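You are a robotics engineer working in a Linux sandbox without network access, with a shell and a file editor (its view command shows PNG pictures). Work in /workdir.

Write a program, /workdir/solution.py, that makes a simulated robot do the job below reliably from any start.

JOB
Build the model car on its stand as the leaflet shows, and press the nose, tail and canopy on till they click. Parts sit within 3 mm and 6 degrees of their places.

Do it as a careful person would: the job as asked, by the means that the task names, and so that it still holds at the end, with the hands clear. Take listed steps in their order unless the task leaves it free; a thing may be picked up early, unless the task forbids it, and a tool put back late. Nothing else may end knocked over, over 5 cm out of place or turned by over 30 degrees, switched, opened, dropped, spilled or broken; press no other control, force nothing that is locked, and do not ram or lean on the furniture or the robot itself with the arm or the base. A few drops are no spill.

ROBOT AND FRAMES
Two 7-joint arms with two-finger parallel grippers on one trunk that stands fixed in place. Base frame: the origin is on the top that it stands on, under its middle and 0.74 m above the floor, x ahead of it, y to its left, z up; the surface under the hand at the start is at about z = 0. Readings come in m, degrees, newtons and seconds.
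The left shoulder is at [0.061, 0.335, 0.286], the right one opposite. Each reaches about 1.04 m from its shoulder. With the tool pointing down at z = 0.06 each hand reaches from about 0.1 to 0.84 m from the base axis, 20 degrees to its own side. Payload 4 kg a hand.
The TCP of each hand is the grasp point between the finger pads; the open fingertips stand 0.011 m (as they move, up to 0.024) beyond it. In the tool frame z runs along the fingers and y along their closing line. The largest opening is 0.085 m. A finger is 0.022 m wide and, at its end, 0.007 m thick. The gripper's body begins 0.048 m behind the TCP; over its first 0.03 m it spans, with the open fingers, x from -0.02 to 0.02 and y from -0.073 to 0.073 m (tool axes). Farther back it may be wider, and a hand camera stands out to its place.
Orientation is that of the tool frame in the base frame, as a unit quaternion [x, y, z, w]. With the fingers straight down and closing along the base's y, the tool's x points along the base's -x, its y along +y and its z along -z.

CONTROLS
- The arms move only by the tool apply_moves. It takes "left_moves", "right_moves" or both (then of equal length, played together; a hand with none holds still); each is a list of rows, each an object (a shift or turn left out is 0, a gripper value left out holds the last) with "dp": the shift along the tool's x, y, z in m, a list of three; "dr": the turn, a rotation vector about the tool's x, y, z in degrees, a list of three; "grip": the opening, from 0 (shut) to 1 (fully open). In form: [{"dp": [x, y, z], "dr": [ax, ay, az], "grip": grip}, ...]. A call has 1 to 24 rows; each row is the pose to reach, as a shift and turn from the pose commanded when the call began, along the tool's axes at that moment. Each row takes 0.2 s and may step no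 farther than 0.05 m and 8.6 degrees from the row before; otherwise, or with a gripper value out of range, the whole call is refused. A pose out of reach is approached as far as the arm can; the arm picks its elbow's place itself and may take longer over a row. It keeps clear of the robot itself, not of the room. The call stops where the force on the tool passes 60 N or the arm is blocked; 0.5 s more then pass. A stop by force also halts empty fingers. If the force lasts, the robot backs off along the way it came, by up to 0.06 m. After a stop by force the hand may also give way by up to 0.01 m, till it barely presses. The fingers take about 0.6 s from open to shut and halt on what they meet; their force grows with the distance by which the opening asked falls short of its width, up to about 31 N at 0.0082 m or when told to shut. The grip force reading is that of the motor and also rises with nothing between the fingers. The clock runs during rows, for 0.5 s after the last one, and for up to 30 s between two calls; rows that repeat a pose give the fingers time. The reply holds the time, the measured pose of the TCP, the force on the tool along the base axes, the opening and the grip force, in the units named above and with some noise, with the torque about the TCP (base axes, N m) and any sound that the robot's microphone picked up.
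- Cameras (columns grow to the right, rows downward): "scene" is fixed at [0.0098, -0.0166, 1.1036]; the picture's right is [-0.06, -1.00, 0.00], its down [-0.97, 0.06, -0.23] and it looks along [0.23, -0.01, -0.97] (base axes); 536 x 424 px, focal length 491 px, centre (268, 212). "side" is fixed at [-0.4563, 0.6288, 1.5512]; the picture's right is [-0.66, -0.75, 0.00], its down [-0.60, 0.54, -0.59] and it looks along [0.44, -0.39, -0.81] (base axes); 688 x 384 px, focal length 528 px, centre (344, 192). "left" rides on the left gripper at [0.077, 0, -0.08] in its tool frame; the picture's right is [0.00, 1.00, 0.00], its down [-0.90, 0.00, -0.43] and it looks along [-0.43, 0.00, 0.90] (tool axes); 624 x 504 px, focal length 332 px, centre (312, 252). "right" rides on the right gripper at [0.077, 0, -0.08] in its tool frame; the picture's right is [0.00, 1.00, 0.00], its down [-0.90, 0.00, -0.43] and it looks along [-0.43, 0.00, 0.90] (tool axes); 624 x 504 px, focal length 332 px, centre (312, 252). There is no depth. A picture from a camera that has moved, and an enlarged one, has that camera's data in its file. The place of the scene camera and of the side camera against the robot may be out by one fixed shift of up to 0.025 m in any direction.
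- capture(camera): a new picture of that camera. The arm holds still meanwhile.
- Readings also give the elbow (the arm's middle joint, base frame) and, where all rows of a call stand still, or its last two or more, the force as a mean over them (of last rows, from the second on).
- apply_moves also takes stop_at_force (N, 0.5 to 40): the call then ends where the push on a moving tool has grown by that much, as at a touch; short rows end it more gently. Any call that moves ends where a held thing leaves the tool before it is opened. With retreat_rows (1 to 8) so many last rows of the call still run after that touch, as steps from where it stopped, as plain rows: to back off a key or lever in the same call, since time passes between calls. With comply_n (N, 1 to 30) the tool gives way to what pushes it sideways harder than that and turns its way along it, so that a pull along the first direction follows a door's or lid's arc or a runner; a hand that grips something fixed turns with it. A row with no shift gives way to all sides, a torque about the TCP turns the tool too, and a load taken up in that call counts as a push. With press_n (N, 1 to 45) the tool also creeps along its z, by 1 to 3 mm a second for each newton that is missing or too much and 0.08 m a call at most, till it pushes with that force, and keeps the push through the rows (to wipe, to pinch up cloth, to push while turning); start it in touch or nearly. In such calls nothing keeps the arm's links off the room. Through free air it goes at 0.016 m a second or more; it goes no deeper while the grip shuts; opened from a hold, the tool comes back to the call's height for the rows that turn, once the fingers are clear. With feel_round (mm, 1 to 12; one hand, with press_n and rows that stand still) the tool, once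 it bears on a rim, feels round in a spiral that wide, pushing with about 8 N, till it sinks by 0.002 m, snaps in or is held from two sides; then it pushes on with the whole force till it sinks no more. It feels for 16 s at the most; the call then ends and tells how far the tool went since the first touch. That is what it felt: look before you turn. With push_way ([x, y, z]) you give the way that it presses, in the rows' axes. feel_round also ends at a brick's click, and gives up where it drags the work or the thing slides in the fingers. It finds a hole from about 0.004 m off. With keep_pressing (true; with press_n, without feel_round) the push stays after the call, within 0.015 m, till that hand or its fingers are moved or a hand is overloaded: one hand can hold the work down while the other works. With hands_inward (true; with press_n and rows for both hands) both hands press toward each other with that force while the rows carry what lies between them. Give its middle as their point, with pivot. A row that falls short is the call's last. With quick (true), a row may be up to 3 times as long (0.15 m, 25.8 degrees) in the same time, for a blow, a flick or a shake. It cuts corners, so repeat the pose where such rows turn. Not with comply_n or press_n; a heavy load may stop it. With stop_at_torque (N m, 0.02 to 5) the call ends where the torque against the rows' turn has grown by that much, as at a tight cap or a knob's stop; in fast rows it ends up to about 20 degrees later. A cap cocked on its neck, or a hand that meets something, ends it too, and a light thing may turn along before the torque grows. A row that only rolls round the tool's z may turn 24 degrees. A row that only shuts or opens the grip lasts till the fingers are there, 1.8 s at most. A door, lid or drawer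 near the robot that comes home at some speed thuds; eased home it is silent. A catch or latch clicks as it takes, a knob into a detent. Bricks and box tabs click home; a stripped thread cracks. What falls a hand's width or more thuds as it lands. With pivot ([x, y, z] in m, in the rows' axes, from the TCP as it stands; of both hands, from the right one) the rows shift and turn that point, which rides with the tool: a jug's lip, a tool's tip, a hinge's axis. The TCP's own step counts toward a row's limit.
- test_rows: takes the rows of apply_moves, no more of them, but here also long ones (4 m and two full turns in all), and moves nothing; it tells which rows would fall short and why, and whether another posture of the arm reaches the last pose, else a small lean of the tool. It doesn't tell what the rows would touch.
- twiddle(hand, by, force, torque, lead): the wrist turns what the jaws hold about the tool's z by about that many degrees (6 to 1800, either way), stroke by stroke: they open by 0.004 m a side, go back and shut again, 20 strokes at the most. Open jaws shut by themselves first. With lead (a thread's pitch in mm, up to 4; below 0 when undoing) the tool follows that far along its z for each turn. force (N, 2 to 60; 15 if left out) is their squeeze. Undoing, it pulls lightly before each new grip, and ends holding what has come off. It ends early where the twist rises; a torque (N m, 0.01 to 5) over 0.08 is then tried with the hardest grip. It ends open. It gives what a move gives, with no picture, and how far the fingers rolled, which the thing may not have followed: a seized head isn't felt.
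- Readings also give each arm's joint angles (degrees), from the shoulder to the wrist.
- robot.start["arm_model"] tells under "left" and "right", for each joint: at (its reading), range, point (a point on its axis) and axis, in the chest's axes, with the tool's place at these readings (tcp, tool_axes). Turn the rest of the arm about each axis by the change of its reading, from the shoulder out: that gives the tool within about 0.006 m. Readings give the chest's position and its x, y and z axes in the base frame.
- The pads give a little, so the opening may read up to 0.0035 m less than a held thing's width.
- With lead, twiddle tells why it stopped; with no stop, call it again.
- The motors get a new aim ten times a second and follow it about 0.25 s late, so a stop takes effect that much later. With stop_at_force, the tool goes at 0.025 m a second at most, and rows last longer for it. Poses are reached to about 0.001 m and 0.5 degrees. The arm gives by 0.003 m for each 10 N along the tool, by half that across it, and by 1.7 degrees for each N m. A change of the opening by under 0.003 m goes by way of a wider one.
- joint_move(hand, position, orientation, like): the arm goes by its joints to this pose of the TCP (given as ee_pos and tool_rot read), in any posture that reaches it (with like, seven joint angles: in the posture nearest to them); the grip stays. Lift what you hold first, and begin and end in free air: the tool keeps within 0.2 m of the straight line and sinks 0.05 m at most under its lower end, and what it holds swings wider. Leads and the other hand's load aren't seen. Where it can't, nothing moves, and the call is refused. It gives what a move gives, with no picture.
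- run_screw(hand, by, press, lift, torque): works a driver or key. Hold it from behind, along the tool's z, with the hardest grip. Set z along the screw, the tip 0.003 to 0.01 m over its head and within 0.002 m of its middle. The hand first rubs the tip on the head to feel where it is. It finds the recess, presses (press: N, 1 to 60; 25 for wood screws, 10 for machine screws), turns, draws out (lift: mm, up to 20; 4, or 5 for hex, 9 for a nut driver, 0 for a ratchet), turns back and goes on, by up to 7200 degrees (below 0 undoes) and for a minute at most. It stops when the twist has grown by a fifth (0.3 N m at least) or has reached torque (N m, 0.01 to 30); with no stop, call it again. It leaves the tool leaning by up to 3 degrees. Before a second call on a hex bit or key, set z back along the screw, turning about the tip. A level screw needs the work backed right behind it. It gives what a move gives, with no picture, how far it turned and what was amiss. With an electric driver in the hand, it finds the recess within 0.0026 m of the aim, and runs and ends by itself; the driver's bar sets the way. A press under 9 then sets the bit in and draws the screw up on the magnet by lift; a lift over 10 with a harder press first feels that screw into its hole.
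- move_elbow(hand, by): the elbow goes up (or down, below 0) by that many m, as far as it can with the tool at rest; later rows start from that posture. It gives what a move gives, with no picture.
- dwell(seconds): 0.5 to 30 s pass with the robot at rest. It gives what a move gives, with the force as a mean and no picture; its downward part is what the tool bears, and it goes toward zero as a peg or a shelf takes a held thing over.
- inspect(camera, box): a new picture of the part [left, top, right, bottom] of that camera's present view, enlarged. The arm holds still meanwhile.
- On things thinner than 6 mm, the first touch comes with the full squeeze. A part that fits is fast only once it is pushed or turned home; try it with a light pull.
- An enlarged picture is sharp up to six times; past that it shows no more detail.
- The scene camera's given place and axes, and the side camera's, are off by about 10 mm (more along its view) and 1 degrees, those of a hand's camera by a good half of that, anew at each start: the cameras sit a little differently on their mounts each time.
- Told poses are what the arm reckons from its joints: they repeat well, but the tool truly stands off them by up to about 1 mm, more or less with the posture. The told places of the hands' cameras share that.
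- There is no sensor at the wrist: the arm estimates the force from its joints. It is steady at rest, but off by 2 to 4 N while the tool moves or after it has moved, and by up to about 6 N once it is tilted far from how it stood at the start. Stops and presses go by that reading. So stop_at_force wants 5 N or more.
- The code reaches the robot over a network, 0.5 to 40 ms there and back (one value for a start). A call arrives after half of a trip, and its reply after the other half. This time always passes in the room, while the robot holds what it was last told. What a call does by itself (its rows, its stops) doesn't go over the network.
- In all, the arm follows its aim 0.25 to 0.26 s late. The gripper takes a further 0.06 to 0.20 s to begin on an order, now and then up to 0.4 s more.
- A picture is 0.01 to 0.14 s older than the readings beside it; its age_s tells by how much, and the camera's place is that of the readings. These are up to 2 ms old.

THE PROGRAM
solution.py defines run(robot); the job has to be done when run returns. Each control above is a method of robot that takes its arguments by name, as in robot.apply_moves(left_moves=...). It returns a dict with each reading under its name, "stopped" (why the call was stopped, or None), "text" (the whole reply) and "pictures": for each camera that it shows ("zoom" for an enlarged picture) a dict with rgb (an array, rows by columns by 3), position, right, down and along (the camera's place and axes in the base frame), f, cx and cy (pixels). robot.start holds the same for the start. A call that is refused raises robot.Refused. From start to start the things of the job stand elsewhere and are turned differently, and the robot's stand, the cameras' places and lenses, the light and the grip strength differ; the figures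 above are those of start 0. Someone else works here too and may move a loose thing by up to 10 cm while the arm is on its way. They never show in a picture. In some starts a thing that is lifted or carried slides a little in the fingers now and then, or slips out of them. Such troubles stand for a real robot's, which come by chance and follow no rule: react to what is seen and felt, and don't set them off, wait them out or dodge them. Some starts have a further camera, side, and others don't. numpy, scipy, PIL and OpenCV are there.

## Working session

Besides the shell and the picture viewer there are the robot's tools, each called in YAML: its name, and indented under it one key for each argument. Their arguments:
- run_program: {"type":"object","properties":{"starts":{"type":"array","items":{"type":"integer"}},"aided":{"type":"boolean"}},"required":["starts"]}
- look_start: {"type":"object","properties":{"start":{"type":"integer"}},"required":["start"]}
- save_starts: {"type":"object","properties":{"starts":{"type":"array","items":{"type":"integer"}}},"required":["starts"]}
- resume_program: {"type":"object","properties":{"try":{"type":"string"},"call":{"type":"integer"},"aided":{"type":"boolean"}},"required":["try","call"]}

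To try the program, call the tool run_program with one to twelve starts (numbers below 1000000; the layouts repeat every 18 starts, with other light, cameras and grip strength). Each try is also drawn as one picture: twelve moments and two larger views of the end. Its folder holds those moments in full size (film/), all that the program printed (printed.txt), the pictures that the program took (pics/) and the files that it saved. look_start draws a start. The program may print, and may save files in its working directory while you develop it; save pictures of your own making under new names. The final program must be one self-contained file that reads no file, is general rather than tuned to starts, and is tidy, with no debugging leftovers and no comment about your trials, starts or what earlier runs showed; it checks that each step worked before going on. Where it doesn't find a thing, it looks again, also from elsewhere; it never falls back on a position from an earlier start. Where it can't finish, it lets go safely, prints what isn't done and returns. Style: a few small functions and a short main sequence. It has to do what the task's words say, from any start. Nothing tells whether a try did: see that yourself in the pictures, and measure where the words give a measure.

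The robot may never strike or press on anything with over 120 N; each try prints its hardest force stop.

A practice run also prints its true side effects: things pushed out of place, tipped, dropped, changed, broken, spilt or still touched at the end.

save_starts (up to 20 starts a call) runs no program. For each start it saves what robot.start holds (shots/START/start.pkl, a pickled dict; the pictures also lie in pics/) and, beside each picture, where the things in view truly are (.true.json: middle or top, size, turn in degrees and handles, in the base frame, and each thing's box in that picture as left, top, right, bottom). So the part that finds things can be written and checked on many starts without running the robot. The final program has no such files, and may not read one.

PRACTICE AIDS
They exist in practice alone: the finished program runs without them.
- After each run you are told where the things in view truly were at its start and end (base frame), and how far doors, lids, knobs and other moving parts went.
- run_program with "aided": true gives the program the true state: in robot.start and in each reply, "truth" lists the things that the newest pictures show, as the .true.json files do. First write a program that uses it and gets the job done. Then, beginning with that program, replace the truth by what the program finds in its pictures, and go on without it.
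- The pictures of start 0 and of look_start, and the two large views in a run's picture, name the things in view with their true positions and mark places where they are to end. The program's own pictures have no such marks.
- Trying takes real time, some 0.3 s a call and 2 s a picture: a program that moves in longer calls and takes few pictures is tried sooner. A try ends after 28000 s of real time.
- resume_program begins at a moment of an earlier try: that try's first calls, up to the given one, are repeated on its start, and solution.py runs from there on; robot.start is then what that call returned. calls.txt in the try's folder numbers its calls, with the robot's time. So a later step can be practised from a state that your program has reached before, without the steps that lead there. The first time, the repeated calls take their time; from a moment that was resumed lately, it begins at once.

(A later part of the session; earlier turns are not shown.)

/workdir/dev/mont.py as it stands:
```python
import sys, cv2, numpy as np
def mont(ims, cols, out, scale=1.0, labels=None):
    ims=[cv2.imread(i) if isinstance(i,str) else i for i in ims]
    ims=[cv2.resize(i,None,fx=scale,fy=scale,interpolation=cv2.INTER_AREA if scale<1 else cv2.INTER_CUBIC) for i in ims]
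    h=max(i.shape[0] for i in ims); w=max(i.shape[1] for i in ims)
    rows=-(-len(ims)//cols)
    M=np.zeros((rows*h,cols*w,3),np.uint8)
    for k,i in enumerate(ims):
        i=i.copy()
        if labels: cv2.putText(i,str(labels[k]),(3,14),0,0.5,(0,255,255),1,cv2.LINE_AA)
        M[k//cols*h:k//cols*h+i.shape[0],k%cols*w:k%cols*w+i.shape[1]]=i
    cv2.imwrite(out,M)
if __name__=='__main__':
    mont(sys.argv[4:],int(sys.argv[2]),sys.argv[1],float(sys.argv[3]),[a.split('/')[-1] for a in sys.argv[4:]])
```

```bash
cd /workdir; cat src/7_plan.py; cat dev/g.sh dev/ev.sh dev/h_slip.py dev/h_log.py
```

```text
# ---------------------------------------------------------------- choosing grasps and places

SPREAD = 8 * MM
RELEASE = 4 * MM
TO_WALL = 0.645
ROBOT_FEET = np.array([(x + 0.055 * np.cos(a), y + 0.055 * np.sin(a), z)
                       for x, y in ((0.01, 0), (0.061, 0.335), (0.061, -0.335))
                       for a in np.arange(0, 6.28, 0.15) for z in np.arange(0, 0.4, 0.01)])


def cheapest(options, extra_cost, enough=12):
    """Of entries (cost, *option), an option that costs least with its extra cost, which is worked out only as needed."""
    least, chosen = np.inf, None
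    for cost, *option in sorted(options, key=lambda entry: entry[0]):
        if cost >= least or not enough:
            break
        total = cost + extra_cost(*option)
        enough -= bool(total < np.inf)
        if total < least:
            least, chosen = total, option
    return chosen


def tightness(gap):
    return 3 * MM / gap if gap > MM else np.inf


class Room:
    """The room that there is for a hand between the things on the bench, apart from one."""

    def __init__(self, bench, apart_from=None):
        clouds = [body.cloud for body in (Body(CHOCKS, bench.board), bench.built, *bench.loose) if body is not apart_from]
        self.bench, self.points = bench, np.vstack([ROBOT_FEET, apply(bench.board, BOARD.ridges[0, ::3]), *clouds])

    def gap(self, tool, opening):
        """How far the hand keeps from the things, the ground, the leaflet, and the walls behind it and to the right."""
        hand = hand_at(tool, opening), Body(WRIST_AND_CAMERA, tool)
        corners = np.vstack([body.corners for body in hand])
        ahead, aside, up = (corners - self.bench.board[:3, 3]).T
        outer = np.minimum(np.where(up < 0.28, np.where(abs(aside) < 0.27, 0.2, 0.25) + up / 2, 0.43) - ahead, TO_WALL - 0.035 + aside).min()
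        gap = min(outer, self.bench.gap(corners))
        return gap if gap < 0 else min(gap, *(body.clearance(self.points) for body in hand))

    def holding_cost(self, tool, width):
        """How tight it is to come to this pose with open fingers and to shut them there, or the other way round."""
        cost = 0
        for back, opening in ((0, width), (0, width + SPREAD), (0.025, width + SPREAD), (0.06, FULLY_OPEN)):
            if cost < np.inf:
                cost = max(cost, tightness(self.gap(tool @ pose(-back * Z), opening)))
        return cost

    def release_height(self, tool, width, most):
        """How far above this pose, at which a part sits in its place, there is room to let go; endless if over most (mm)."""
        heights = np.arange(0, most + 0.1, 0.5) * MM if tool[2, 2] < -0.8 else ()
        first = bisect_left(heights, True, key=lambda height: all(
            self.gap(pose(height * Z) @ tool, opening) > 0.6 * MM for opening in (width + RELEASE, width)))
        return heights[first] if first < len(heights) else np.inf

    def free_spots(self, radius):
        """Points on the ground near the car with that much room round them, each with a cost."""
        spots = np.array(list(product(np.arange(-0.06, 0.15, 0.03), np.arange(-0.45, 0.46, 0.03), [0]))) + self.bench.board[:3, 3]
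        spots[:, 2] = self.bench.ground(spots)
        spare = KDTree(self.points[:, :2]).query(spots[:, :2])[0] - radius
        return [(0.1 / room + 5 * abs(spot[1]), spot) for room, spot in zip(spare, spots) if room > 0.005]


class Picks:
    """The ways for the arms to pick up one of these loose parts, each as (cost, arm, body, grasp)."""

    def __init__(self, bench, arms, bodies, askew=False):
        self.bench, self.arms, self.part = bench, arms, bodies[0].shape
        grasps = self.part.skewed_grasps if askew else self.part.grasps
        self.rooms, self.costs, self.ways = {body: Room(bench, body) for body in bodies}, {}, []
        for arm, body in product(arms, bodies):
            strains = arm.strain(body.pose @ [grasp.tool for grasp in grasps])
            self.ways += [(strain + grasp.cost, arm, body, grasp) for strain, grasp in zip(strains, grasps) if strain < np.inf]

    def cost(self, _, body, grasp):
        if (body, grasp) not in self.costs:
            self.costs[body, grasp] = self.rooms[body].holding_cost(body.pose @ grasp.tool, grasp.width)
        return self.costs[body, grasp]

    def to_mount(self, step):
        """The best pick after which the same hand can mount the part."""
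        options = []
        for arm, twin in product(self.arms, self.part.twins):
            ways, place = [way for way in self.ways if way[1] is arm], self.bench.car @ step.place @ twin
            strains = arm.strain([place @ grasp.tool for *_, grasp in ways]) if ways else []
            options += [(cost + strain + 6 * np.arccos(-0.999 * pick[2].tool[2, 2]), *pick, place) for (cost, *pick), strain in zip(ways, strains)]

        def extra_cost(arm, body, grasp, place):
            cost = self.cost(arm, body, grasp)
            return cost + (cost < np.inf and 400 * self.rooms[body].release_height(place @ grasp.tool, grasp.width, step.guided - 1.5))

        chosen = cheapest(options, extra_cost)
        return chosen and chosen[:3]

    def to_stand_up(self):
        """The best pick after which the same hand can set the part down upright."""
        return cheapest([way for way in self.ways if stands_it_up(self.part, way[3])], self.cost)

    def to_hand_over(self):
        """The best pick after which the other hand can take the part from above, followed by that second grasp."""
        seconds = [grasp for grasp in self.part.grasps if stands_it_up(self.part, grasp)]
        firm = [way for way in self.ways if way[3].cost < 9]
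        options = [(cost + second.cost + 8 * (1 + second.tool[2, 2]), *pick, second)
                   for (cost, *pick), second in product(firm, seconds) if -0.75 < pick[2].tool[:3, 2] @ second.tool[:3, 2] < 0.3]

        def extra_cost(arm, body, grasp, second):
            cost = self.cost(arm, body, grasp)
            cost += cost < np.inf and 2 * tightness(gap_between_hands(grasp, second) - MM)
            return cost + (cost < np.inf and plan_meeting(self.bench, arm, self.arms[arm.side > 0], grasp, second)[0])

        return cheapest(options, extra_cost)

    def to_shift(self):
        """The best pick of any kind."""
        return cheapest(self.ways, self.cost)


@cache
def stands_it_up(part, grasp):
    lowest = min(body.corners[:, 2].min() for body in (hand_at(grasp.tool, grasp.width + SPREAD), Body(WRIST_AND_CAMERA, grasp.tool)))
    return grasp.tool[2, 2] < -0.45 and lowest > part.corners[:, 2].min() + 2 * MM


def gap_between_hands(first, second):
    """How far two open hands keep from each other when they have these grasps on one part."""
    hands = [(hand_at(grasp.tool, grasp.width + SPREAD), hand_at(grasp.tool, grasp.width), Body(WRIST_AND_CAMERA, grasp.tool))
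             for grasp in (first, second)]
    return min(one.clearance(apply(other.pose, other.shape.ridges[0, ::2]))
               for ones, others in (hands, hands[::-1]) for one, other in product(ones, others))


def plan_meeting(bench, giver, taker, first, second):
    """The cost of the best place left of the car for passing a part from one grasp to the other, and the giver's pose there."""
    towards, back = first.tool[:3, 2], second.tool[:3, 2]
    middle = frame((first.tool + second.tool)[:3, 3] / 2, -towards - back, towards - back)
    parts = np.array([pose((x, bench.car[1, 3] + aside, 0.15)) @ turn(Z, yaw - 90 * giver.side) @ inv(middle)
                      for x, aside, yaw in product(bench.board[0, 3] + np.array([0.03, 0.09]), (0.18, 0.24), (-25, 0, 25))])
    costs = giver.strain(parts @ first.tool) + taker.strain(parts @ second.tool)
    return costs.min(), parts[costs.argmin()] @ first.tool


def plan_drag(bench, arms, body):
    """An arm, its pose with the shut fingertips on top of a part, and a shift after which the part can be picked up."""
    room, cloud = Room(bench), body.cloud
    top = cloud[(cloud[:, 2] - 2 * norm((cloud - body.centre)[:, :2], axis=1)).argmax()]
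    touches = np.array([downward(top, heading) @ turn(Y, lean) @ pose(-fingertip(0) * Z)
                        for heading in range(0, 360, 30) for lean in (0, 30)])
    shifts = [length * way for length in (0.03, 0.06, 0.1) for way in compass(12)]
    for shift in sorted(shifts, key=lambda shift: 0.2 * norm(shift) - body.moved(pose(shift)).clearance(room.points, 0.03)):
        path = [pose(share * shift) for share in (0, 0.1, 0.25, 0.5, 0.75, 1)]
        gaps = [min(bench.gap(apply(at, cloud)), body.moved(at).clearance(room.points)) for at in path]
        if min(gaps) > min(gaps[0], 0) - MM and Picks(bench, arms, [body.moved(path[-1])]).to_shift():
            options = [(strain, arm, touch) for arm in arms
                       for strain, touch in zip(arm.strain(touches) + arm.strain(path[-1] @ touches), touches)]
            if chosen := cheapest(options, lambda _, touch: tightness(min(room.gap(at @ touch, 0) for at in path))):
                return *chosen, shift
    return None


def plan_mount(bench, arm, step):
    """Which way round the held part goes into its place in the car's frame, and at what height to let go of it."""
    room, places = Room(bench), step.place @ step.part.twins

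    def height(place):
        return room.release_height(bench.car @ place @ arm.grasp.tool, arm.held_width, step.guided)

    chosen = cheapest(zip(arm.strain(bench.car @ places @ arm.grasp.tool), places), lambda place: 400 * height(place))
    return chosen and (chosen[0], height(chosen[0]))


def plan_set_down(bench, arms, arm):
    """Where to set the held part down so that the next pick gets it further: upright, else on a side, else as it hangs."""
    room, part, options = Room(bench), arm.held.shape, []
    spots = room.free_spots(part.radius)
    later = np.minimum(arm.strain([downward(spot, 0) for _, spot in spots]), 15)
    spots = leading(((-cost - strain - 5 * norm(spot - arm.tool[:3, 3]), spot) for (cost, spot), strain in zip(spots, later)), 100)
    ups = [(50 * (1 - up[2]), up) for up in part.rests] + [(150, -arm.grasp.tool[:3, 2])]
    for (cost, up), yaw, (merit, spot) in product(ups, range(0, 360, 30), spots[:16] + spots[16::8]):
        body = resting(part, up, yaw)
        options.append((cost - merit, body.moved(pose(spot - (*body.centre[:2], body.corners[:, 2].min())))))
    strains = arm.strain([body.pose for _, body in options] @ arm.grasp.tool)
    options = [(cost + strain, body) for (cost, body), strain in zip(options, strains)]

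    def holding_cost(body):
        return room.holding_cost(pose(MM * Z) @ body.pose @ arm.grasp.tool, arm.held_width)

    def leads_on(body):
        picks = Picks(bench, arms, [body])
        return picks.to_mount(LEAFLET[bench.done]) if body.pose[2, 2] > 0.9 else picks.to_stand_up() or picks.to_hand_over()

    roomy = (body for cost, body in sorted(options, key=lambda entry: entry[0]) if cost + holding_cost(body) < np.inf)
    chosen = list(islice(filter(leads_on, islice(roomy, 0, 90, 3)), 1))
    chosen = chosen or cheapest(options, lambda body: min(holding_cost(body), 200), 500)
    if not chosen:
        raise Setback(f'there is nowhere to set the {part.name} down')
    return chosen[0]
#!/bin/bash
# g.sh RUN FROM TO : log lines in that span of seconds
awk -v a=$2 -v b=$3 '$1>=a && $1<=b' /workdir/runs/$1/log.txt | grep -vE "${X:- elbow }" | sed -E 's/ +/ /g; s/(\.[0-9]{2})[0-9]+/\1/g; s/\[ /[/g; s/ \]/]/g' | sed -E "s/stopped in row [0-9]+ .(left|right) hand.: //; s/the force on the tool changed[^[]*/touch /; s/; the commanded[^[]*/ /" | cut -c1-${W:-130}
#!/bin/bash
# ev.sh RUN : only the incidents
/workdir/dev/events.sh $1 | sed -E 's/@[0-9]+ //g; s/the held thing left the t\|//g; s/SETBACK (the )?/!/g; s/ out of the fingers//g; s/wheel set/W/g; s/battery block/B/g; s/cabin floor/F/g; s/dashboard/D/g; s/side panel/P/g; s/rear wing/G/g; s/canopy/C/g; s/seat/S/g; s/nose/N/g; s/tail/T/g; s/p-?[0-9.]+\|/p|/g; s/\|/ /g' | cut -c1-${W:-420}
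_START = int(_os.getcwd().rsplit('start', 1)[1]); _RNG = np.random.default_rng(_START + 1000 * int(_os.getcwd().rsplit('/', 1)[1][:3])); _LEFT = [0]
_carry = Job.carry_out
def carry(self, step):
    _LEFT[0] = 2
    _carry(self, step)
Job.carry_out = carry
_follow = Arm.follow
def follow(self, path, opening=None, **options):
    hits = np.flatnonzero(_RNG.random(len(path)) < (0.022 if self.held and self.held.shape is WHEELS else 0.011))
    if self.held and opening is None and _LEFT[0] and len(hits):
        _LEFT[0] -= 1
        _follow(self, path[:hits[0] + 1], None, **options)
        name, self.held = self.held.shape.name, None
        _follow(self, [self.aim] * 2, self.held_width + 0.005)
        log('DROP', name, self.tool[:3, 3])
        raise Setback(f'the {name} slipped out of the fingers')
    return _follow(self, path, opening, **options)
Arm.follow = follow
import pickle as _pk, time as _tm, os as _os
np.set_printoptions(precision=3, suppress=True, linewidth=170)
_N=[0]; _T0=_tm.time(); _OUT=open('log.txt','w',buffering=1); _os.makedirs('dbg',exist_ok=True)
def pack(view):
    return dict(told=view.told,pose=view.pose,f=view.f,middle=view.middle,png=cv2.imencode('.png',view.rgb)[1],board=view.board_colour,hands=[(b.pose,round(2000*b.shape.hulls[0].points[:,1].min())) for b in view.blockers])
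def log(*a,view=None,bodies=(),others=()):
    tag=''
    if view is not None:
        _N[0]+=1; tag='[%03d]'%_N[0]
        _pk.dump(dict(view=pack(view),bodies=[(getattr(b.shape,'name','chassis' if b.shape is CHASSIS else len(b.shape.hulls)),b.pose) for b in bodies if b is not None],what=a[0]),open('dbg/%03d.pkl'%_N[0],'wb'))
    print('%5.0f'%(_tm.time()-_T0),tag,*[round(float(x),3) if isinstance(x,(float,np.floating)) else x for x in a],file=_OUT)
```

```bash
cd /workdir; cat src/4_search.py; for s in 15 16; do grep -n "DROP" runs/029_start$s/log.txt | tail -3; done
```

```text
# ---------------------------------------------------------------- finding the stand and the parts

DOUBTFUL, LIKELY, SURE = 0.25, 0.45, 0.55


def colours_at(view, points):
    pixels = view.project(points).astype(np.float32).reshape(len(points), -1, 2)
    return cv2.remap(view.rgb, pixels, None, cv2.INTER_LINEAR, borderMode=cv2.BORDER_REPLICATE).reshape(points.shape)


def board_colour(view, car):
    """The colour of the board on both sides of the stand, whatever parts lie about on it."""
    points = np.array([(x * side, y, 12) for x in range(130, 260, 4) for y in range(-90, 120, 4) for side in SIDES])
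    colours = np.log(colours_at(view, apply(car, points * MM)) + 1.0)
    return np.exp(np.median(colours - colours[:, 1:2], axis=0) + np.median(colours[:, 1])) - 1


def find_stand(view):
    """The bare chassis on its stand, maybe end for end, from their edges in a plan of the table; gives a score and the body."""
    ground = np.moveaxis(np.mgrid[0:0.62:0.003, -0.42:0.42:0.003, 0.034:1][..., 0], 0, 2) + view.eye * Y
    plan = cv2.GaussianBlur(np.sqrt(np.float32(colours_at(view, ground))), (0, 0), 0.8)
    field = ((np.gradient(plan, axis=0) + 1j * np.gradient(plan, axis=1)) ** 2).sum(2)
    field = np.complex64(field / (abs(field) + 0.03))[..., None].view(np.float32)
    (points, ways), matches = assembly(0).outline(Z, 2000), []
    for turned in (turn(Z, yaw) for yaw in range(-180, 0, 2)):
        pattern = np.zeros((101, 101, 1), np.complex64)
        pattern[(*np.int32(apply(turned, points)[:, :2].T / 0.003 + 50.5), 0)] = (apply(turned, ways) @ (1j, -1, 0)) ** 2
        _, score, _, (column, row) = cv2.minMaxLoc(cv2.matchTemplate(field, pattern.view(np.float32), cv2.TM_CCORR))
        matches.append((score, Body(assembly(0), pose(ground[row + 50, column + 50] * (1, 1, 0)) @ turned)))
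    return best(slide(view, body, 0.02, count=600) for _, body in leading(matches, 10))


def front_first(view, car):
    """Turns the car's frame toward the orange FRONT mark on the stand."""
    mark = np.array(list(product(range(75, 118), range(-60, -51), [28]))) * MM
    return max((car, car @ turn(Z, 180)),
               key=lambda turned: np.percentile(colours_at(view, apply(turned, mark)) @ (1.0, 0, -1), 90))


class Bench:
    """The board, the car with so many of the leaflet's steps done, and the loose parts, all as last seen."""

    def __init__(self, car):
        self.board, self.car, self.done, self.loose = car, car, 0, []

    @property
    def built(self):
        return Body(assembly(self.done), self.car)

    def wanted(self, colour):
        """The kinds of part of this colour that are still to be mounted."""
        return list(dict.fromkeys(step.part for step in LEAFLET[self.done:] if step.part.colour == colour))

    def missing(self, part, score=SURE):
        """Whether more of this kind are still to be mounted than have been seen that clearly."""
        found = sum(body.shape is part and body.score > score for body in self.loose)
        return found < sum(step.part is part for step in LEAFLET[self.done:])

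    def in_place(self, body, step, distance=5 * MM, degrees=20):
        """Whether the body is that near to the step's place, as seen from above."""
        wanted = Body(step.part, self.car @ step.place)
        return (body and body.shape is step.part and norm((body.centre - wanted.centre)[:2]) < distance
                and angle_between(body.pose, wanted.pose @ step.part.twins).min() < degrees)

    def ground(self, points):
        """The height of the table, the board or the stand under the points."""
        under = [(abs(apply(inv(place), points) - shape.centre) < shape.half)[:, :2].all(1)
                 for shape, place in ((STAND, self.car), (BOARD, self.board))]
        return np.select(under, [28 * MM, 12 * MM], 0)

    def gap(self, points):
        return (points[:, 2] - self.ground(points)).min()

    def raised_by_car(self, point, radius):
        """How high over the stand the car would bear a thing that lay on it there."""
        cloud = self.built.cloud
        return cloud[norm((cloud - point)[:, :2], axis=1) < radius, 2].max(initial=28 * MM) - 28 * MM


def resting(part, up, yaw):
    return Body(part, turn(Z, yaw) @ frame((0, 0, 0), up, np.roll(up, 1) * (1, 1, 0.9)).T)


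def lying_guesses(view, bench, part, up, spot, leans):
    """The ways for a part to lie this side up, flat or over an edge, with its coloured middle seen toward the spot."""
    around = compass(24)
    uphill = bench.ground(spot + part.radius * around) @ around
    raised = bench.raised_by_car(spot, part.radius / 3)
    yaws = range(0, 180 if part.reversible and abs(up[2]) > 0.99 else 360, 6 if part.radius > 0.04 else 10)
    for yaw, lean in product(yaws, leans if norm(uphill) > MM else [0]):
        body = resting(part, up, yaw).moved(turn(unit(np.cross(uphill, Z)), lean))
        middle = apply(body.pose, part.coloured.centre)
        height = spot[2] - bench.gap(body.corners + spot - middle) + 0.8 * raised
        yield body.moved(pose(view.on_level(view.project(spot), height) - middle))


def colour_share(view, body):
    """How well the body's outline and the patch of its colour agree, from 0 to 1."""
    inside, coloured = view.mask([Body(body.shape.coloured, body.pose)]), view.colours[body.shape.colour]
    near = cv2.dilate(np.uint8(inside), None, iterations=round(5 * MM * view.scale(body.centre))) > 0
    glare = view.colours['beige'] & ~coloured
    agreeing = np.count_nonzero(inside & coloured) + 0.5 * np.count_nonzero(inside & glare)
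    return agreeing / (np.count_nonzero(inside | near & coloured) + 1)


def settle(view, bench, body):
    """Fits a body that lies on the ground or on the car, flat if the picture allows; gives a score and the body."""
    if body.shape is WHEELS:
        body = replace(body, pose=body.pose @ turn(Y, np.degrees(np.arctan2(body.pose[2, 0], body.pose[2, 2]))))
    free_support, free = refine(view, body, bench.loose)
    up = max(body.shape.rests, key=lambda rest: free.pose[2, :3] @ rest) @ free.pose[:3, :3].T
    flat = free.moved(turn(unit(np.cross(up, Z)), np.degrees(np.arccos(min(up[2], 1))), free.centre))
    for _ in range(2):
        sight = flat.centre - view.eye
        flat = flat.moved(pose(-sight / sight[2] * bench.gap(flat.cloud)))
    sunk = bench.ground(free.cloud).min() - free.cloud[:, 2].min()
    afloat = bench.gap(free.cloud) - 0.07 * (bench.ground(free.centre[None])[0] > 0.02)
    doubt = 0.12 + 0.03 * max(sunk, afloat, 0) / MM
    score, body = best([refine(view, flat, bench.loose, slack=ON_THE_FLAT), (free_support - doubt, free)])
    return max(score + 0.02 * body.pose[2, 2], 0) * np.sqrt(colour_share(view, body)), body


def likeliest(view, scored):
    """Of scored poses of one part, that which explains the most edges, such as those of the holes in its underside."""
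    def merit(score, body):
        cells = np.rint(view.edges(body, (), 5000)[1] / (1.5 * MM * view.scale(body.centre)))
        return score * len(np.unique(cells, axis=0)) ** 0.3

    score, body = max(scored, key=lambda entry: merit(*entry))
    return score, replace(body, score=score)


def identify(view, bench, parts, spot, reach, anyhow=False):
    """Which of the parts lies near the spot, on one of its sides or else anyhow; gives a score and the body."""
    likely, all_ways = [], Rotation.create_group('I').apply(unit(np.array([0.2, 0.1, 1])))
    for part, up in ((part, up) for part in parts for up in [*part.rests, *all_ways[:60 * anyhow]]):
        guesses = lying_guesses(view, bench, part, up, spot, [0] if anyhow else [0, 10, 20])
        slid = leading((slide(view, guess, reach, count=120, colour=part.colour) for guess in guesses), 8)
        likely += leading(((score * colour_share(view, body), body) for score, body in slid), 3)
    score, body = best(settle(view, bench, body) for _, body in leading(likely, 40 if anyhow else 8))
    if DOUBTFUL < score < 0.75:
        leaned = [body.moved(turn(axis, 11, body.centre)) for axis in compass(6)]
        score, body = best([(score, body), *(settle(view, bench, slide(view, guess, 0.004)[1]) for guess in leaned)])
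    alike = [Body(part, body.pose @ pose(body.shape.core.centre - part.core.centre))
             for part in parts if np.allclose(part.core.half, body.shape.core.half, atol=2 * MM)]
    return likeliest(view, [(score, body)] + [settle(view, bench, other.reversed(axis)) for other in alike for axis in (0 * X, X, Y, Z)])


def patches(view, colour, known):
    """The middles and lengths of the picture's patches of a colour, apart from the known bodies; nearest first."""
    hidden = cv2.dilate(np.uint8(view.mask([*known, *view.blockers])), None, iterations=3) > 0
    mask = cv2.blur(np.float32(view.colours[colour] & ~hidden), (9, 9)) > 0.4
    _, _, boxes, middles = cv2.connectedComponentsWithStats(np.uint8(mask))
    found = []
    for (_, _, width, height, area), spot in zip(boxes[1:], view.on_level(middles[1:], 0.025)):
        scale = view.scale(spot)
        if (60 if colour == 'amber' else 300) < area / (scale * MM) ** 2 < 20000:
            found.append((spot, max(width, height) / scale))
    return sorted(found, key=lambda patch: norm(patch[0] - view.eye))
153:  847  DROP battery block [0.305 0.005 0.111]
221: 1064  DROP dashboard [0.35  0.091 0.132]
251: 1169  DROP dashboard [ 0.305 -0.025  0.095]
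177:  862  DROP seat [0.118 0.272 0.07 ]
280: 1121  DROP dashboard [0.155 0.232 0.133]
293: 1157  DROP dashboard [0.28  0.036 0.135]
```

```bash
cd /workdir; X="elbow|survey|wide" dev/g.sh 029_start15 1160 1500 | head -50; echo ------; X="elbow|survey|wide" dev/g.sh 029_start16 1150 1700 | head -50
```

```text
 1161 [125] held 0.82 [-0.05 0.19 -0.12] [-0.02 -0.04 0.04]
 1165 [126] car 0.56 0.91 [0.20 0.13 0.00] [0. -0. 0.01]
 1169 DROP dashboard [0.30 -0.02 0.09]
 1169 SETBACK the dashboard slipped out of the fingers
 1176 [128] found rear wing 0.40 [-0.04 -0.01 0.00] [0.02 0.01 1.]
 1222 [130] found dashboard 0.43 [-0.03 -0.03 0.00] [-1. -0. 0.]
 1240 [132] found dashboard 0.53 [-0.05 0.00 0.00] [-0.34 0.00 -0.93]
 1249 [134] found dashboard 0.29 [0.48 -0.06 0.02] [0.99 0.13 0.03]
 1252 [135] found dashboard 0.26 [-0.04 -0.01 0.01] [-0. 0. 1.]
 1261 [137] found rear wing 0.51 [-0.04 -0.00 0.01] [-0.96 -0. 0.25]
 1268 [138] found rear wing 0.27 [-0.03 0.00 0.00] [0. 0. -1.]
 1278 [140] found rear wing 0.53 [-0.06 -0.01 0.00] [-0. -0. 1.]
 1288 [141] found rear wing 0.56 [-0.06 -0.01 0.00] [0. -0. 1.]
 1302 swing [27.42 -18.14 0. 112.31 5.68 75.22 -28.36] [10.2 12.2 53.4 108.7 -10.6 64.4 47.2]
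 1318 [146] found dashboard 0.27 [0.47 -0.07 0.03] [-0. -1. -0.]
 1330 [148] found rear wing 0.55 [-0.04 0.00 0.00] [-0. 0. 1.]
 1335 [149] found dashboard 0.46 [-0.03 0.02 0.00] [0.99 0.13 0.03]
 1349 [153] found dashboard 0.17 [0.51 -0.64 0.00] [-1. 0. 0.]
 1380 [157] found dashboard 0.25 [-0.03 -0.02 0.01] [0.81 0. 0.57]
 1405 [158] found dashboard 0.57 [-0.05 0.02 0.00] [0.99 0.13 0.03]
 1414 SETBACK the dashboard cannot be gripped where it lies
 1425 [160] found rear wing 0.39 [-0.04 -0.02 0.01] [-0.96 -0. 0.25]
 1427 [161] found rear wing 0.49 [-0.04 0.02 0.00] [-0. -0. 1.]
 1457 [163] found dashboard 0.29 [-0.03 -0.03 0.00] [0.99 0.13 0.03]
 1485 [164] found dashboard 0.51 [-0.03 0.02 0.00] [0.99 0.13 0.03]
------
 1150 gripped 0.01 0.01 24.2 [-0.5 0.2 0.9] [0.01 0.08 -0.47]
 1153 [137] held 0.77 [0.17 -0.13 -0.01] [-0.05 -0.04 0.09]
 1157 DROP dashboard [0.28 0.03 0.13]
 1157 SETBACK the dashboard slipped out of the fingers
 1169 [139] found rear wing 0.46 [-0.05 0.01 0.00] [-0. 0. 1.]
 1227 [141] found dashboard 0.40 [-0.02 0.03 0.02] [0. 1. 0.]
 1240 [143] found dashboard 0.32 [-0.04 0.00 0.01] [0.81 -0. 0.57]
 1257 [146] found rear wing 0.51 [-0.06 0.00 0.00] [0. 0. 1.]
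 1268 [147] found rear wing 0.30 [-0.03 -0.00 0.00] [-0. -0. 1.]
 1291 [151] found dashboard 0.21 [0.46 -0.34 0.02] [-0.22 0.16 -0.96]
 1298 swing [27.68 -18.21 0. 112.36 5.73 75.26 -28.62] [-12.7 9.7 25.2 107.8 -4.6 63.8 39.7]
 1307 [154] found rear wing 0.34 [-0.03 -0.00 0.01] [-0.96 0. 0.25]
 1319 [156] found dashboard 0.42 [-0.10 0.00 0.00] [0.98 0.14 0.08]
 1326 [158] found rear wing 0.49 [-0.03 -0.01 0.00] [0. -0. 1.]
 1338 [161] found dashboard 0.23 [0.46 -0.34 0.02] [-0.19 0.17 -0.96]
 1348 [162] found dashboard 0.17 [0.48 -0.64 0.01] [-0.91 0.02 0.39]
 1392 [166] found dashboard 0.45 [-0.04 0.02 0.00] [0.99 0.13 0.03]
 1407 [167] found dashboard 0.44 [-0.05 0.00 0.00] [0.99 -0.00 -0.05]
 1414 SETBACK the dashboard cannot be gripped where it lies
 1431 [169] found rear wing 0.41 [-0.03 0.00 0.00] [0. 0. 1.]
 1466 [171] found dashboard 0.44 [-0.04 0.02 0.00] [0.99 0.13 0.03]
 1479 [173] found rear wing 0.62 [-0.04 -0.00 0.01] [0.25 -0.03 0.96]
 1486 [174] found dashboard 0.37 [-0.05 -0.00 0.00] [-1. -0. 0.]
 1501 [177] found rear wing 0.67 [-0.06 0.00 0.00] [0. -0. 1.]
 1509 [178] found rear wing 0.36 [-0.03 0.02 0.00] [-0. 0. 1.]
 1516 [179] found dashboard 0.31 [-0.02 -0.01 0.00] [0.70 0.02 0.70]
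 1537 [183] found dashboard 0.21 [0.46 -0.34 0.02] [-0.22 0.43 -0.87]
 1543 swing [27.68 -18.21 0. 112.36 5.73 75.26 -28.62] [3.1 10.9 44.1 108.5 -8.4 63.8 44.3]
 1560 [188] found rear wing 0.72 [-0.04 -0.01 0.00] [-0. -0. 1.]
 1575 [191] found rear wing 0.22 [0.46 -0.34 0.02] [-0.96 0. 0.25]
 1583 [192] found dashboard 0.23 [0.50 -0.64 0.01] [0.92 0.02 0.38]
 1634 [196] found dashboard 0.49 [-0.04 0.02 0.00] [0.99 0.13 0.03]
 1668 [197] found dashboard 0.33 [-0.01 -0.00 0.00] [-0.30 -0. -0.95]
 1682 SETBACK the dashboard cannot be gripped where it lies
 1695 [199] found dashboard 0.33 [-0.04 0.02 0.00] [0.99 0.13 0.03]
```

```bash
cd /workdir; TH=2 python3 dev/show.py 029_start16 2 1 138 139 187 188; grep -n "survey" runs/029_start16/log.txt | sed -n 5,16p
```

```text
85:  574 [051] survey [0.31  0.079 0.   ] None
87:  576 [052] survey [0.31  0.079 0.   ] wheel set
100:  653 [057] survey [0.365 0.211 0.   ] None
124:  725 [069] survey [0.316 0.388 0.   ] None
163:  832 [089] survey [0.305 0.258 0.   ] None
170:  848 [092] survey [0.305 0.273 0.   ] None
181:  867 [095] survey [0.305 0.272 0.   ] None
196:  897 [102] survey [0.305 0.281 0.   ] None
205:  918 [105] survey [0.305 0.252 0.   ] None
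218:  943 [108] survey [0.305 0.255 0.   ] None
229:  965 [111] survey [0.305 0.255 0.   ] None
240:  988 [114] survey [0.305 0.255 0.   ] None
```

View /workdir/v/a.png

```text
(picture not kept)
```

```bash
cd /workdir; cat src/3_vision.py
```

```text
# ---------------------------------------------------------------- fitting models to pictures

# Shades as log(red / green), log(green / blue) and log(brightness), each less that of the board.
PALETTE = {'ground': [(0, 0, 0), (0, 0, -0.6), (0.21, 0.12, 0.63), (0.25, 0.2, 0.35), (0.25, 0.2, -0.3)],
           'blue': [(-0.1, -0.35, 0.5)],
           'orange': [(0.5, 0.1, 0.7), (0.7, 0.3, 0.5), (0.87, 0.6, 0.5)],
           'amber': [(0.38, 0.33, 0.5), (0.45, 0.5, -0.2), (0.6, 0.6, 0.2)],
           'beige': [(0.14, 0.06, 0.63)],
           'dark': [(0.105, -0.05, -0.3), (0.12, -0.02, -0.9)]}
ON_THE_FLAT = (0.01, 0.01, 1e-6, 1e-5, 1e-5, 0.3)
SEATED = (0.01, 0.01, 2e-4, 0.003, 0.003, 0.1)
UPRIGHT = (0.01, 0.01, 1e-4, 1e-4, 1e-4, 0.1)
UNMOVED = (2e-4, 2e-4, 2e-4, 0.005, 0.005, 0.005)
FREE = (0.01, 0.01, 0.01, 0.3, 0.3, 0.3)
FINE = (2, 1.3, 0.8, 0.5, 0.4)


class View:
    """A picture with its camera's pose, corrected by the arm's and the mount's errors, and the hand that blocks it."""

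    def __init__(self, picture, offset=(0, 0, 0), mount=np.eye(4), blockers=(), board_colour=None):
        axes = np.column_stack([picture[name] for name in ('right', 'down', 'along')])
        self.told = pose(picture['position'], Rotation.from_matrix(axes).as_matrix())
        self.pose = pose(offset) @ self.told @ mount
        self.rgb, self.f, self.blockers = np.asarray(picture['rgb']), picture['f'], list(blockers)
        self.middle = np.array([picture['cx'], picture['cy']]) - 0.5
        self.size = np.array(self.rgb.shape[1::-1])
        self.board_colour, self.levels, self.fields = board_colour, {}, {}

    @property
    def eye(self):
        return self.pose[:3, 3]

    def project(self, points):
        local = (points - self.eye) @ self.pose[:3, :3]
        return local[..., :2] / np.maximum(local[..., 2:], 0.01) * self.f + self.middle

    def on_level(self, pixels, height):
        """Where the pixels' rays meet a level plane."""
        rays = (pixels - self.middle) / self.f @ self.pose[:3, :2].T + self.pose[:3, 2]
        return self.eye + rays * (height - self.eye[2]) / np.minimum(rays[..., 2:], -0.01)

    def scale(self, point):
        """Pixels per metre at that point."""
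        return self.f / max((point - self.eye) @ self.pose[:3, 2], 0.03)

    def mask(self, bodies):
        canvas = np.zeros(self.rgb.shape[:2], np.uint8)
        for body in bodies:
            for hull in body.shape.hulls:
                points = apply(body.pose, hull.points)
                if ((points - self.eye) @ self.pose[:3, 2]).max() > 0.04:
                    cv2.fillConvexPoly(canvas, cv2.convexHull(np.rint(self.project(points)).astype(np.int32)), 1)
        return canvas > 0

    @cached_property
    def colours(self):
        """For each colour of the palette, the pixels that are nearest to it. What is burnt out counts as beige."""
        smooth, board = cv2.GaussianBlur(np.float32(self.rgb), (0, 0), 1.2), np.float32(self.board_colour)
        (red, green, blue), full = cv2.split(np.log((smooth + 8) / (board + 8))), np.log((255 + 8) / (board + 8))
        light = np.max([red, green, blue], axis=0)

        def distance(a, b, c):
            return ((red - np.minimum(green + a, full[0])) ** 2 + (green - np.minimum(blue + b, full[1])) ** 2
                    + 0.02 * (light - c) ** 2)

        nearest = np.argmin([np.min([distance(*shade) for shade in shades], axis=0) for shades in PALETTE.values()], axis=0)
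        nearest[(smooth > (251, 251, 230)).all(2)] = list(PALETTE).index('beige')
        return {colour: nearest == index for index, colour in enumerate(PALETTE)}

    def gradients(self, blur):
        """The colour gradients to the right and downward, in units of the picture's grain."""
        level = max(0, round(2 * np.log2(blur)))
        if level not in self.levels:
            vivid = cv2.transform(np.sqrt(np.float32(self.rgb) + 10), 3 * np.eye(3) - 2 / 3)
            smooth = cv2.GaussianBlur(vivid, (0, 0), 2 ** (level / 2))
            slopes = [cv2.Sobel(smooth, -1, *order) * 2 ** (level / 2) / 8 for order in ((1, 0), (0, 1))]
            grain = max(np.median(norm(slopes[0][::7, ::7], axis=2)), 0.02)
            self.levels[level] = [slope / np.float32(grain) for slope in slopes]
        return self.levels[level]

    def edges(self, body, others, count):
        """The body's edge points that the others don't hide: in space, in the picture, and their normals in the picture."""
        points, ways = body.shape.outline(apply(inv(body.pose), self.eye), count)
        points, ways = apply(body.pose, points), ways @ body.pose[:3, :3].T
        pixels = self.project(points)
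        keep = ((pixels > 3) & (pixels < self.size - 4)).all(1)
        for blocker in [*self.blockers, *others]:
            keep[keep] = ~blocker.hides(points[keep], self.eye, 1.2 * MM if blocker in self.blockers else -0.1 * MM)
        normals = unit(self.project(points + ways * MM) - pixels)[:, ::-1] * (1, -1)
        return points[keep], pixels[keep], normals[keep]

    def nearest_edges(self, pixels, normals, reach):
        """Along each normal, the offset (pixels) and the strength of the likeliest edge within reach."""
        step = max(reach / 8, 0.6)
        offsets = np.arange(-9, 10) * step
        slope = 0
        for aside in (-2.5, 0, 2.5):
            at = (pixels + aside * normals[:, ::-1] * (1, -1))[:, None] + offsets[:, None] * normals[:, None]
            for image, share in zip(self.gradients(reach / 7), normals.T):
                slope = slope + cv2.remap(image, at.astype(np.float32), None, cv2.INTER_LINEAR) * share[:, None, None]
        slope = norm(slope, axis=2) / 3
        before, here, after = slope[:, :-2], slope[:, 1:-1], slope[:, 2:]
        places = offsets[1:-1] + step * np.clip((before - after) / np.minimum(before - 2 * here + after, -1e-6), -1, 1) / 2
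        strengths = np.where((here > before) & (here >= after), here, 0)
        best = np.arange(len(pixels)), (np.sqrt(strengths) * np.exp(-1.4 * (places / reach) ** 2)).argmax(1)
        return places[best], strengths[best]

    def edge_field(self, blur):
        """At each pixel, the edge's direction at twice its angle; of length near 1 where the edge is clear."""
        if round(blur) not in self.fields:
            right, down = self.gradients(blur)
            field = np.dstack([(right ** 2 - down ** 2).sum(2), 2 * (right * down).sum(2)])
            self.fields[round(blur)] = field / (norm(field, axis=2, keepdims=True) + 25)
        return self.fields[round(blur)]


def slide(view, body, reach, others=(), count=200, colour=None):
    """Shifts a body sideways, by up to reach, to where its edges (and colour) match best; gives a score and the body."""
    _, pixels, normals = view.edges(body, others, count)
    if len(pixels) < 10:
        return 0, body
    scale = view.scale(body.centre)
    step = max(1.3 * MM * scale, 1)
    steps = round(reach * scale / step)
    shifts = np.float32(np.mgrid[-steps:steps + 1, -steps:steps + 1].T.reshape(-1, 2) * step)

    def sample(image, places):
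        return cv2.remap(image, *(np.add.outer(shifts[:, k], np.float32(places[:, k])) for k in (0, 1)), cv2.INTER_NEAREST)

    field, (u, v) = sample(view.edge_field(0.8 * step), pixels), np.float32(normals).T
    scores = np.maximum(field[..., 0] * (u * u - v * v) + field[..., 1] * (2 * u * v), 0).mean(1)
    if colour:
        cloud = body.shape.coloured.cloud
        scores *= 0.3 + sample(view.colours[colour].view(np.uint8), view.project(apply(body.pose, cloud[::len(cloud) // 40]))).mean(1)
    moved_to = view.on_level(view.project(body.centre) + shifts[scores.argmax()], body.centre[2])
    return scores.max(), body.moved(pose(moved_to - body.centre))


def fit(view, body, reaches, others, slack, count):
    """The body, moved so that its edges lie on the picture's.

    The edges are sought within each of the reaches (mm) in turn; slack gives the shifts (m) and
    turns (rad) by which its pose may be expected to be wrong.
    """
    scale, total, stiffness = view.scale(body.centre), np.zeros(6), np.power(slack, -2.0)
    for reach in np.maximum(np.multiply(reaches, MM * scale), 2):
        points, pixels, normals = view.edges(body, others, count)
        if len(points) < 10:
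            break
        offsets, strengths = view.nearest_edges(pixels, normals, reach)
        inward = -((pixels - view.middle) * normals).sum(1, keepdims=True) / view.f
        pull = np.hstack([normals, inward]) @ view.pose[:3, :3].T * view.f / ((points - view.eye) @ view.pose[:3, 2:3])
        jacobian = np.hstack([pull, np.cross(points - body.centre, pull)])
        trust, step = np.clip((strengths - 1.5) / 3, 0, 1) / reach ** 2, np.zeros(6)
        for tolerance in (0.6, 0.4, 0.25):
            weighted = jacobian.T * trust / (1 + ((offsets - jacobian @ step) / (tolerance * reach)) ** 2) ** 2
            step = np.linalg.solve(weighted @ jacobian + np.diag(stiffness), weighted @ offsets - stiffness * total)
        total += step
        body = body.moved(twist(step, body.centre))
    return body


def support(view, body, others, count, within=0.2 * MM):
    """The share of a body's visible edges that the picture shows right there."""
    _, pixels, normals = view.edges(body, others, count)
    if len(pixels) < 30:
        return 0
    tolerance = max(within * view.scale(body.centre), 0.8)
    offsets, strengths = view.nearest_edges(pixels, normals, 2.5 * tolerance)
    return np.mean((np.abs(offsets) < tolerance) * np.clip(strengths - 1.2, 0, 1))


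def refine(view, body, others=(), reaches=(4, 3, 2, 1.3, 0.8, 0.5), slack=FREE, count=400):
    """Fits one body; gives its support and the body."""
    fitted = fit(view, body, reaches, others, slack, count)
    if body.shape is WHEELS:
        fitted.pose = fitted.pose @ turn(Y, rotation_vector(inv(fitted.pose) @ body.pose)[1])
    return support(view, fitted, others, count * 3 // 2), fitted


def leading(scored, count):
    return sorted(scored, key=lambda entry: -entry[0])[:count]


def best(scored):
    return (leading(scored, 1) or [(0, None)])[0]


def match(view, guesses, reach, others=(), tries=3, **options):
    """The best fit that these guesses at a body lead to, with its support."""
    slid = leading((slide(view, guess, reach, others) for guess in guesses), tries)
    score, body = best(refine(view, body, others, **options) for _, body in slid)
    return best([(score, body), refine(view, body, others, **options)])
```

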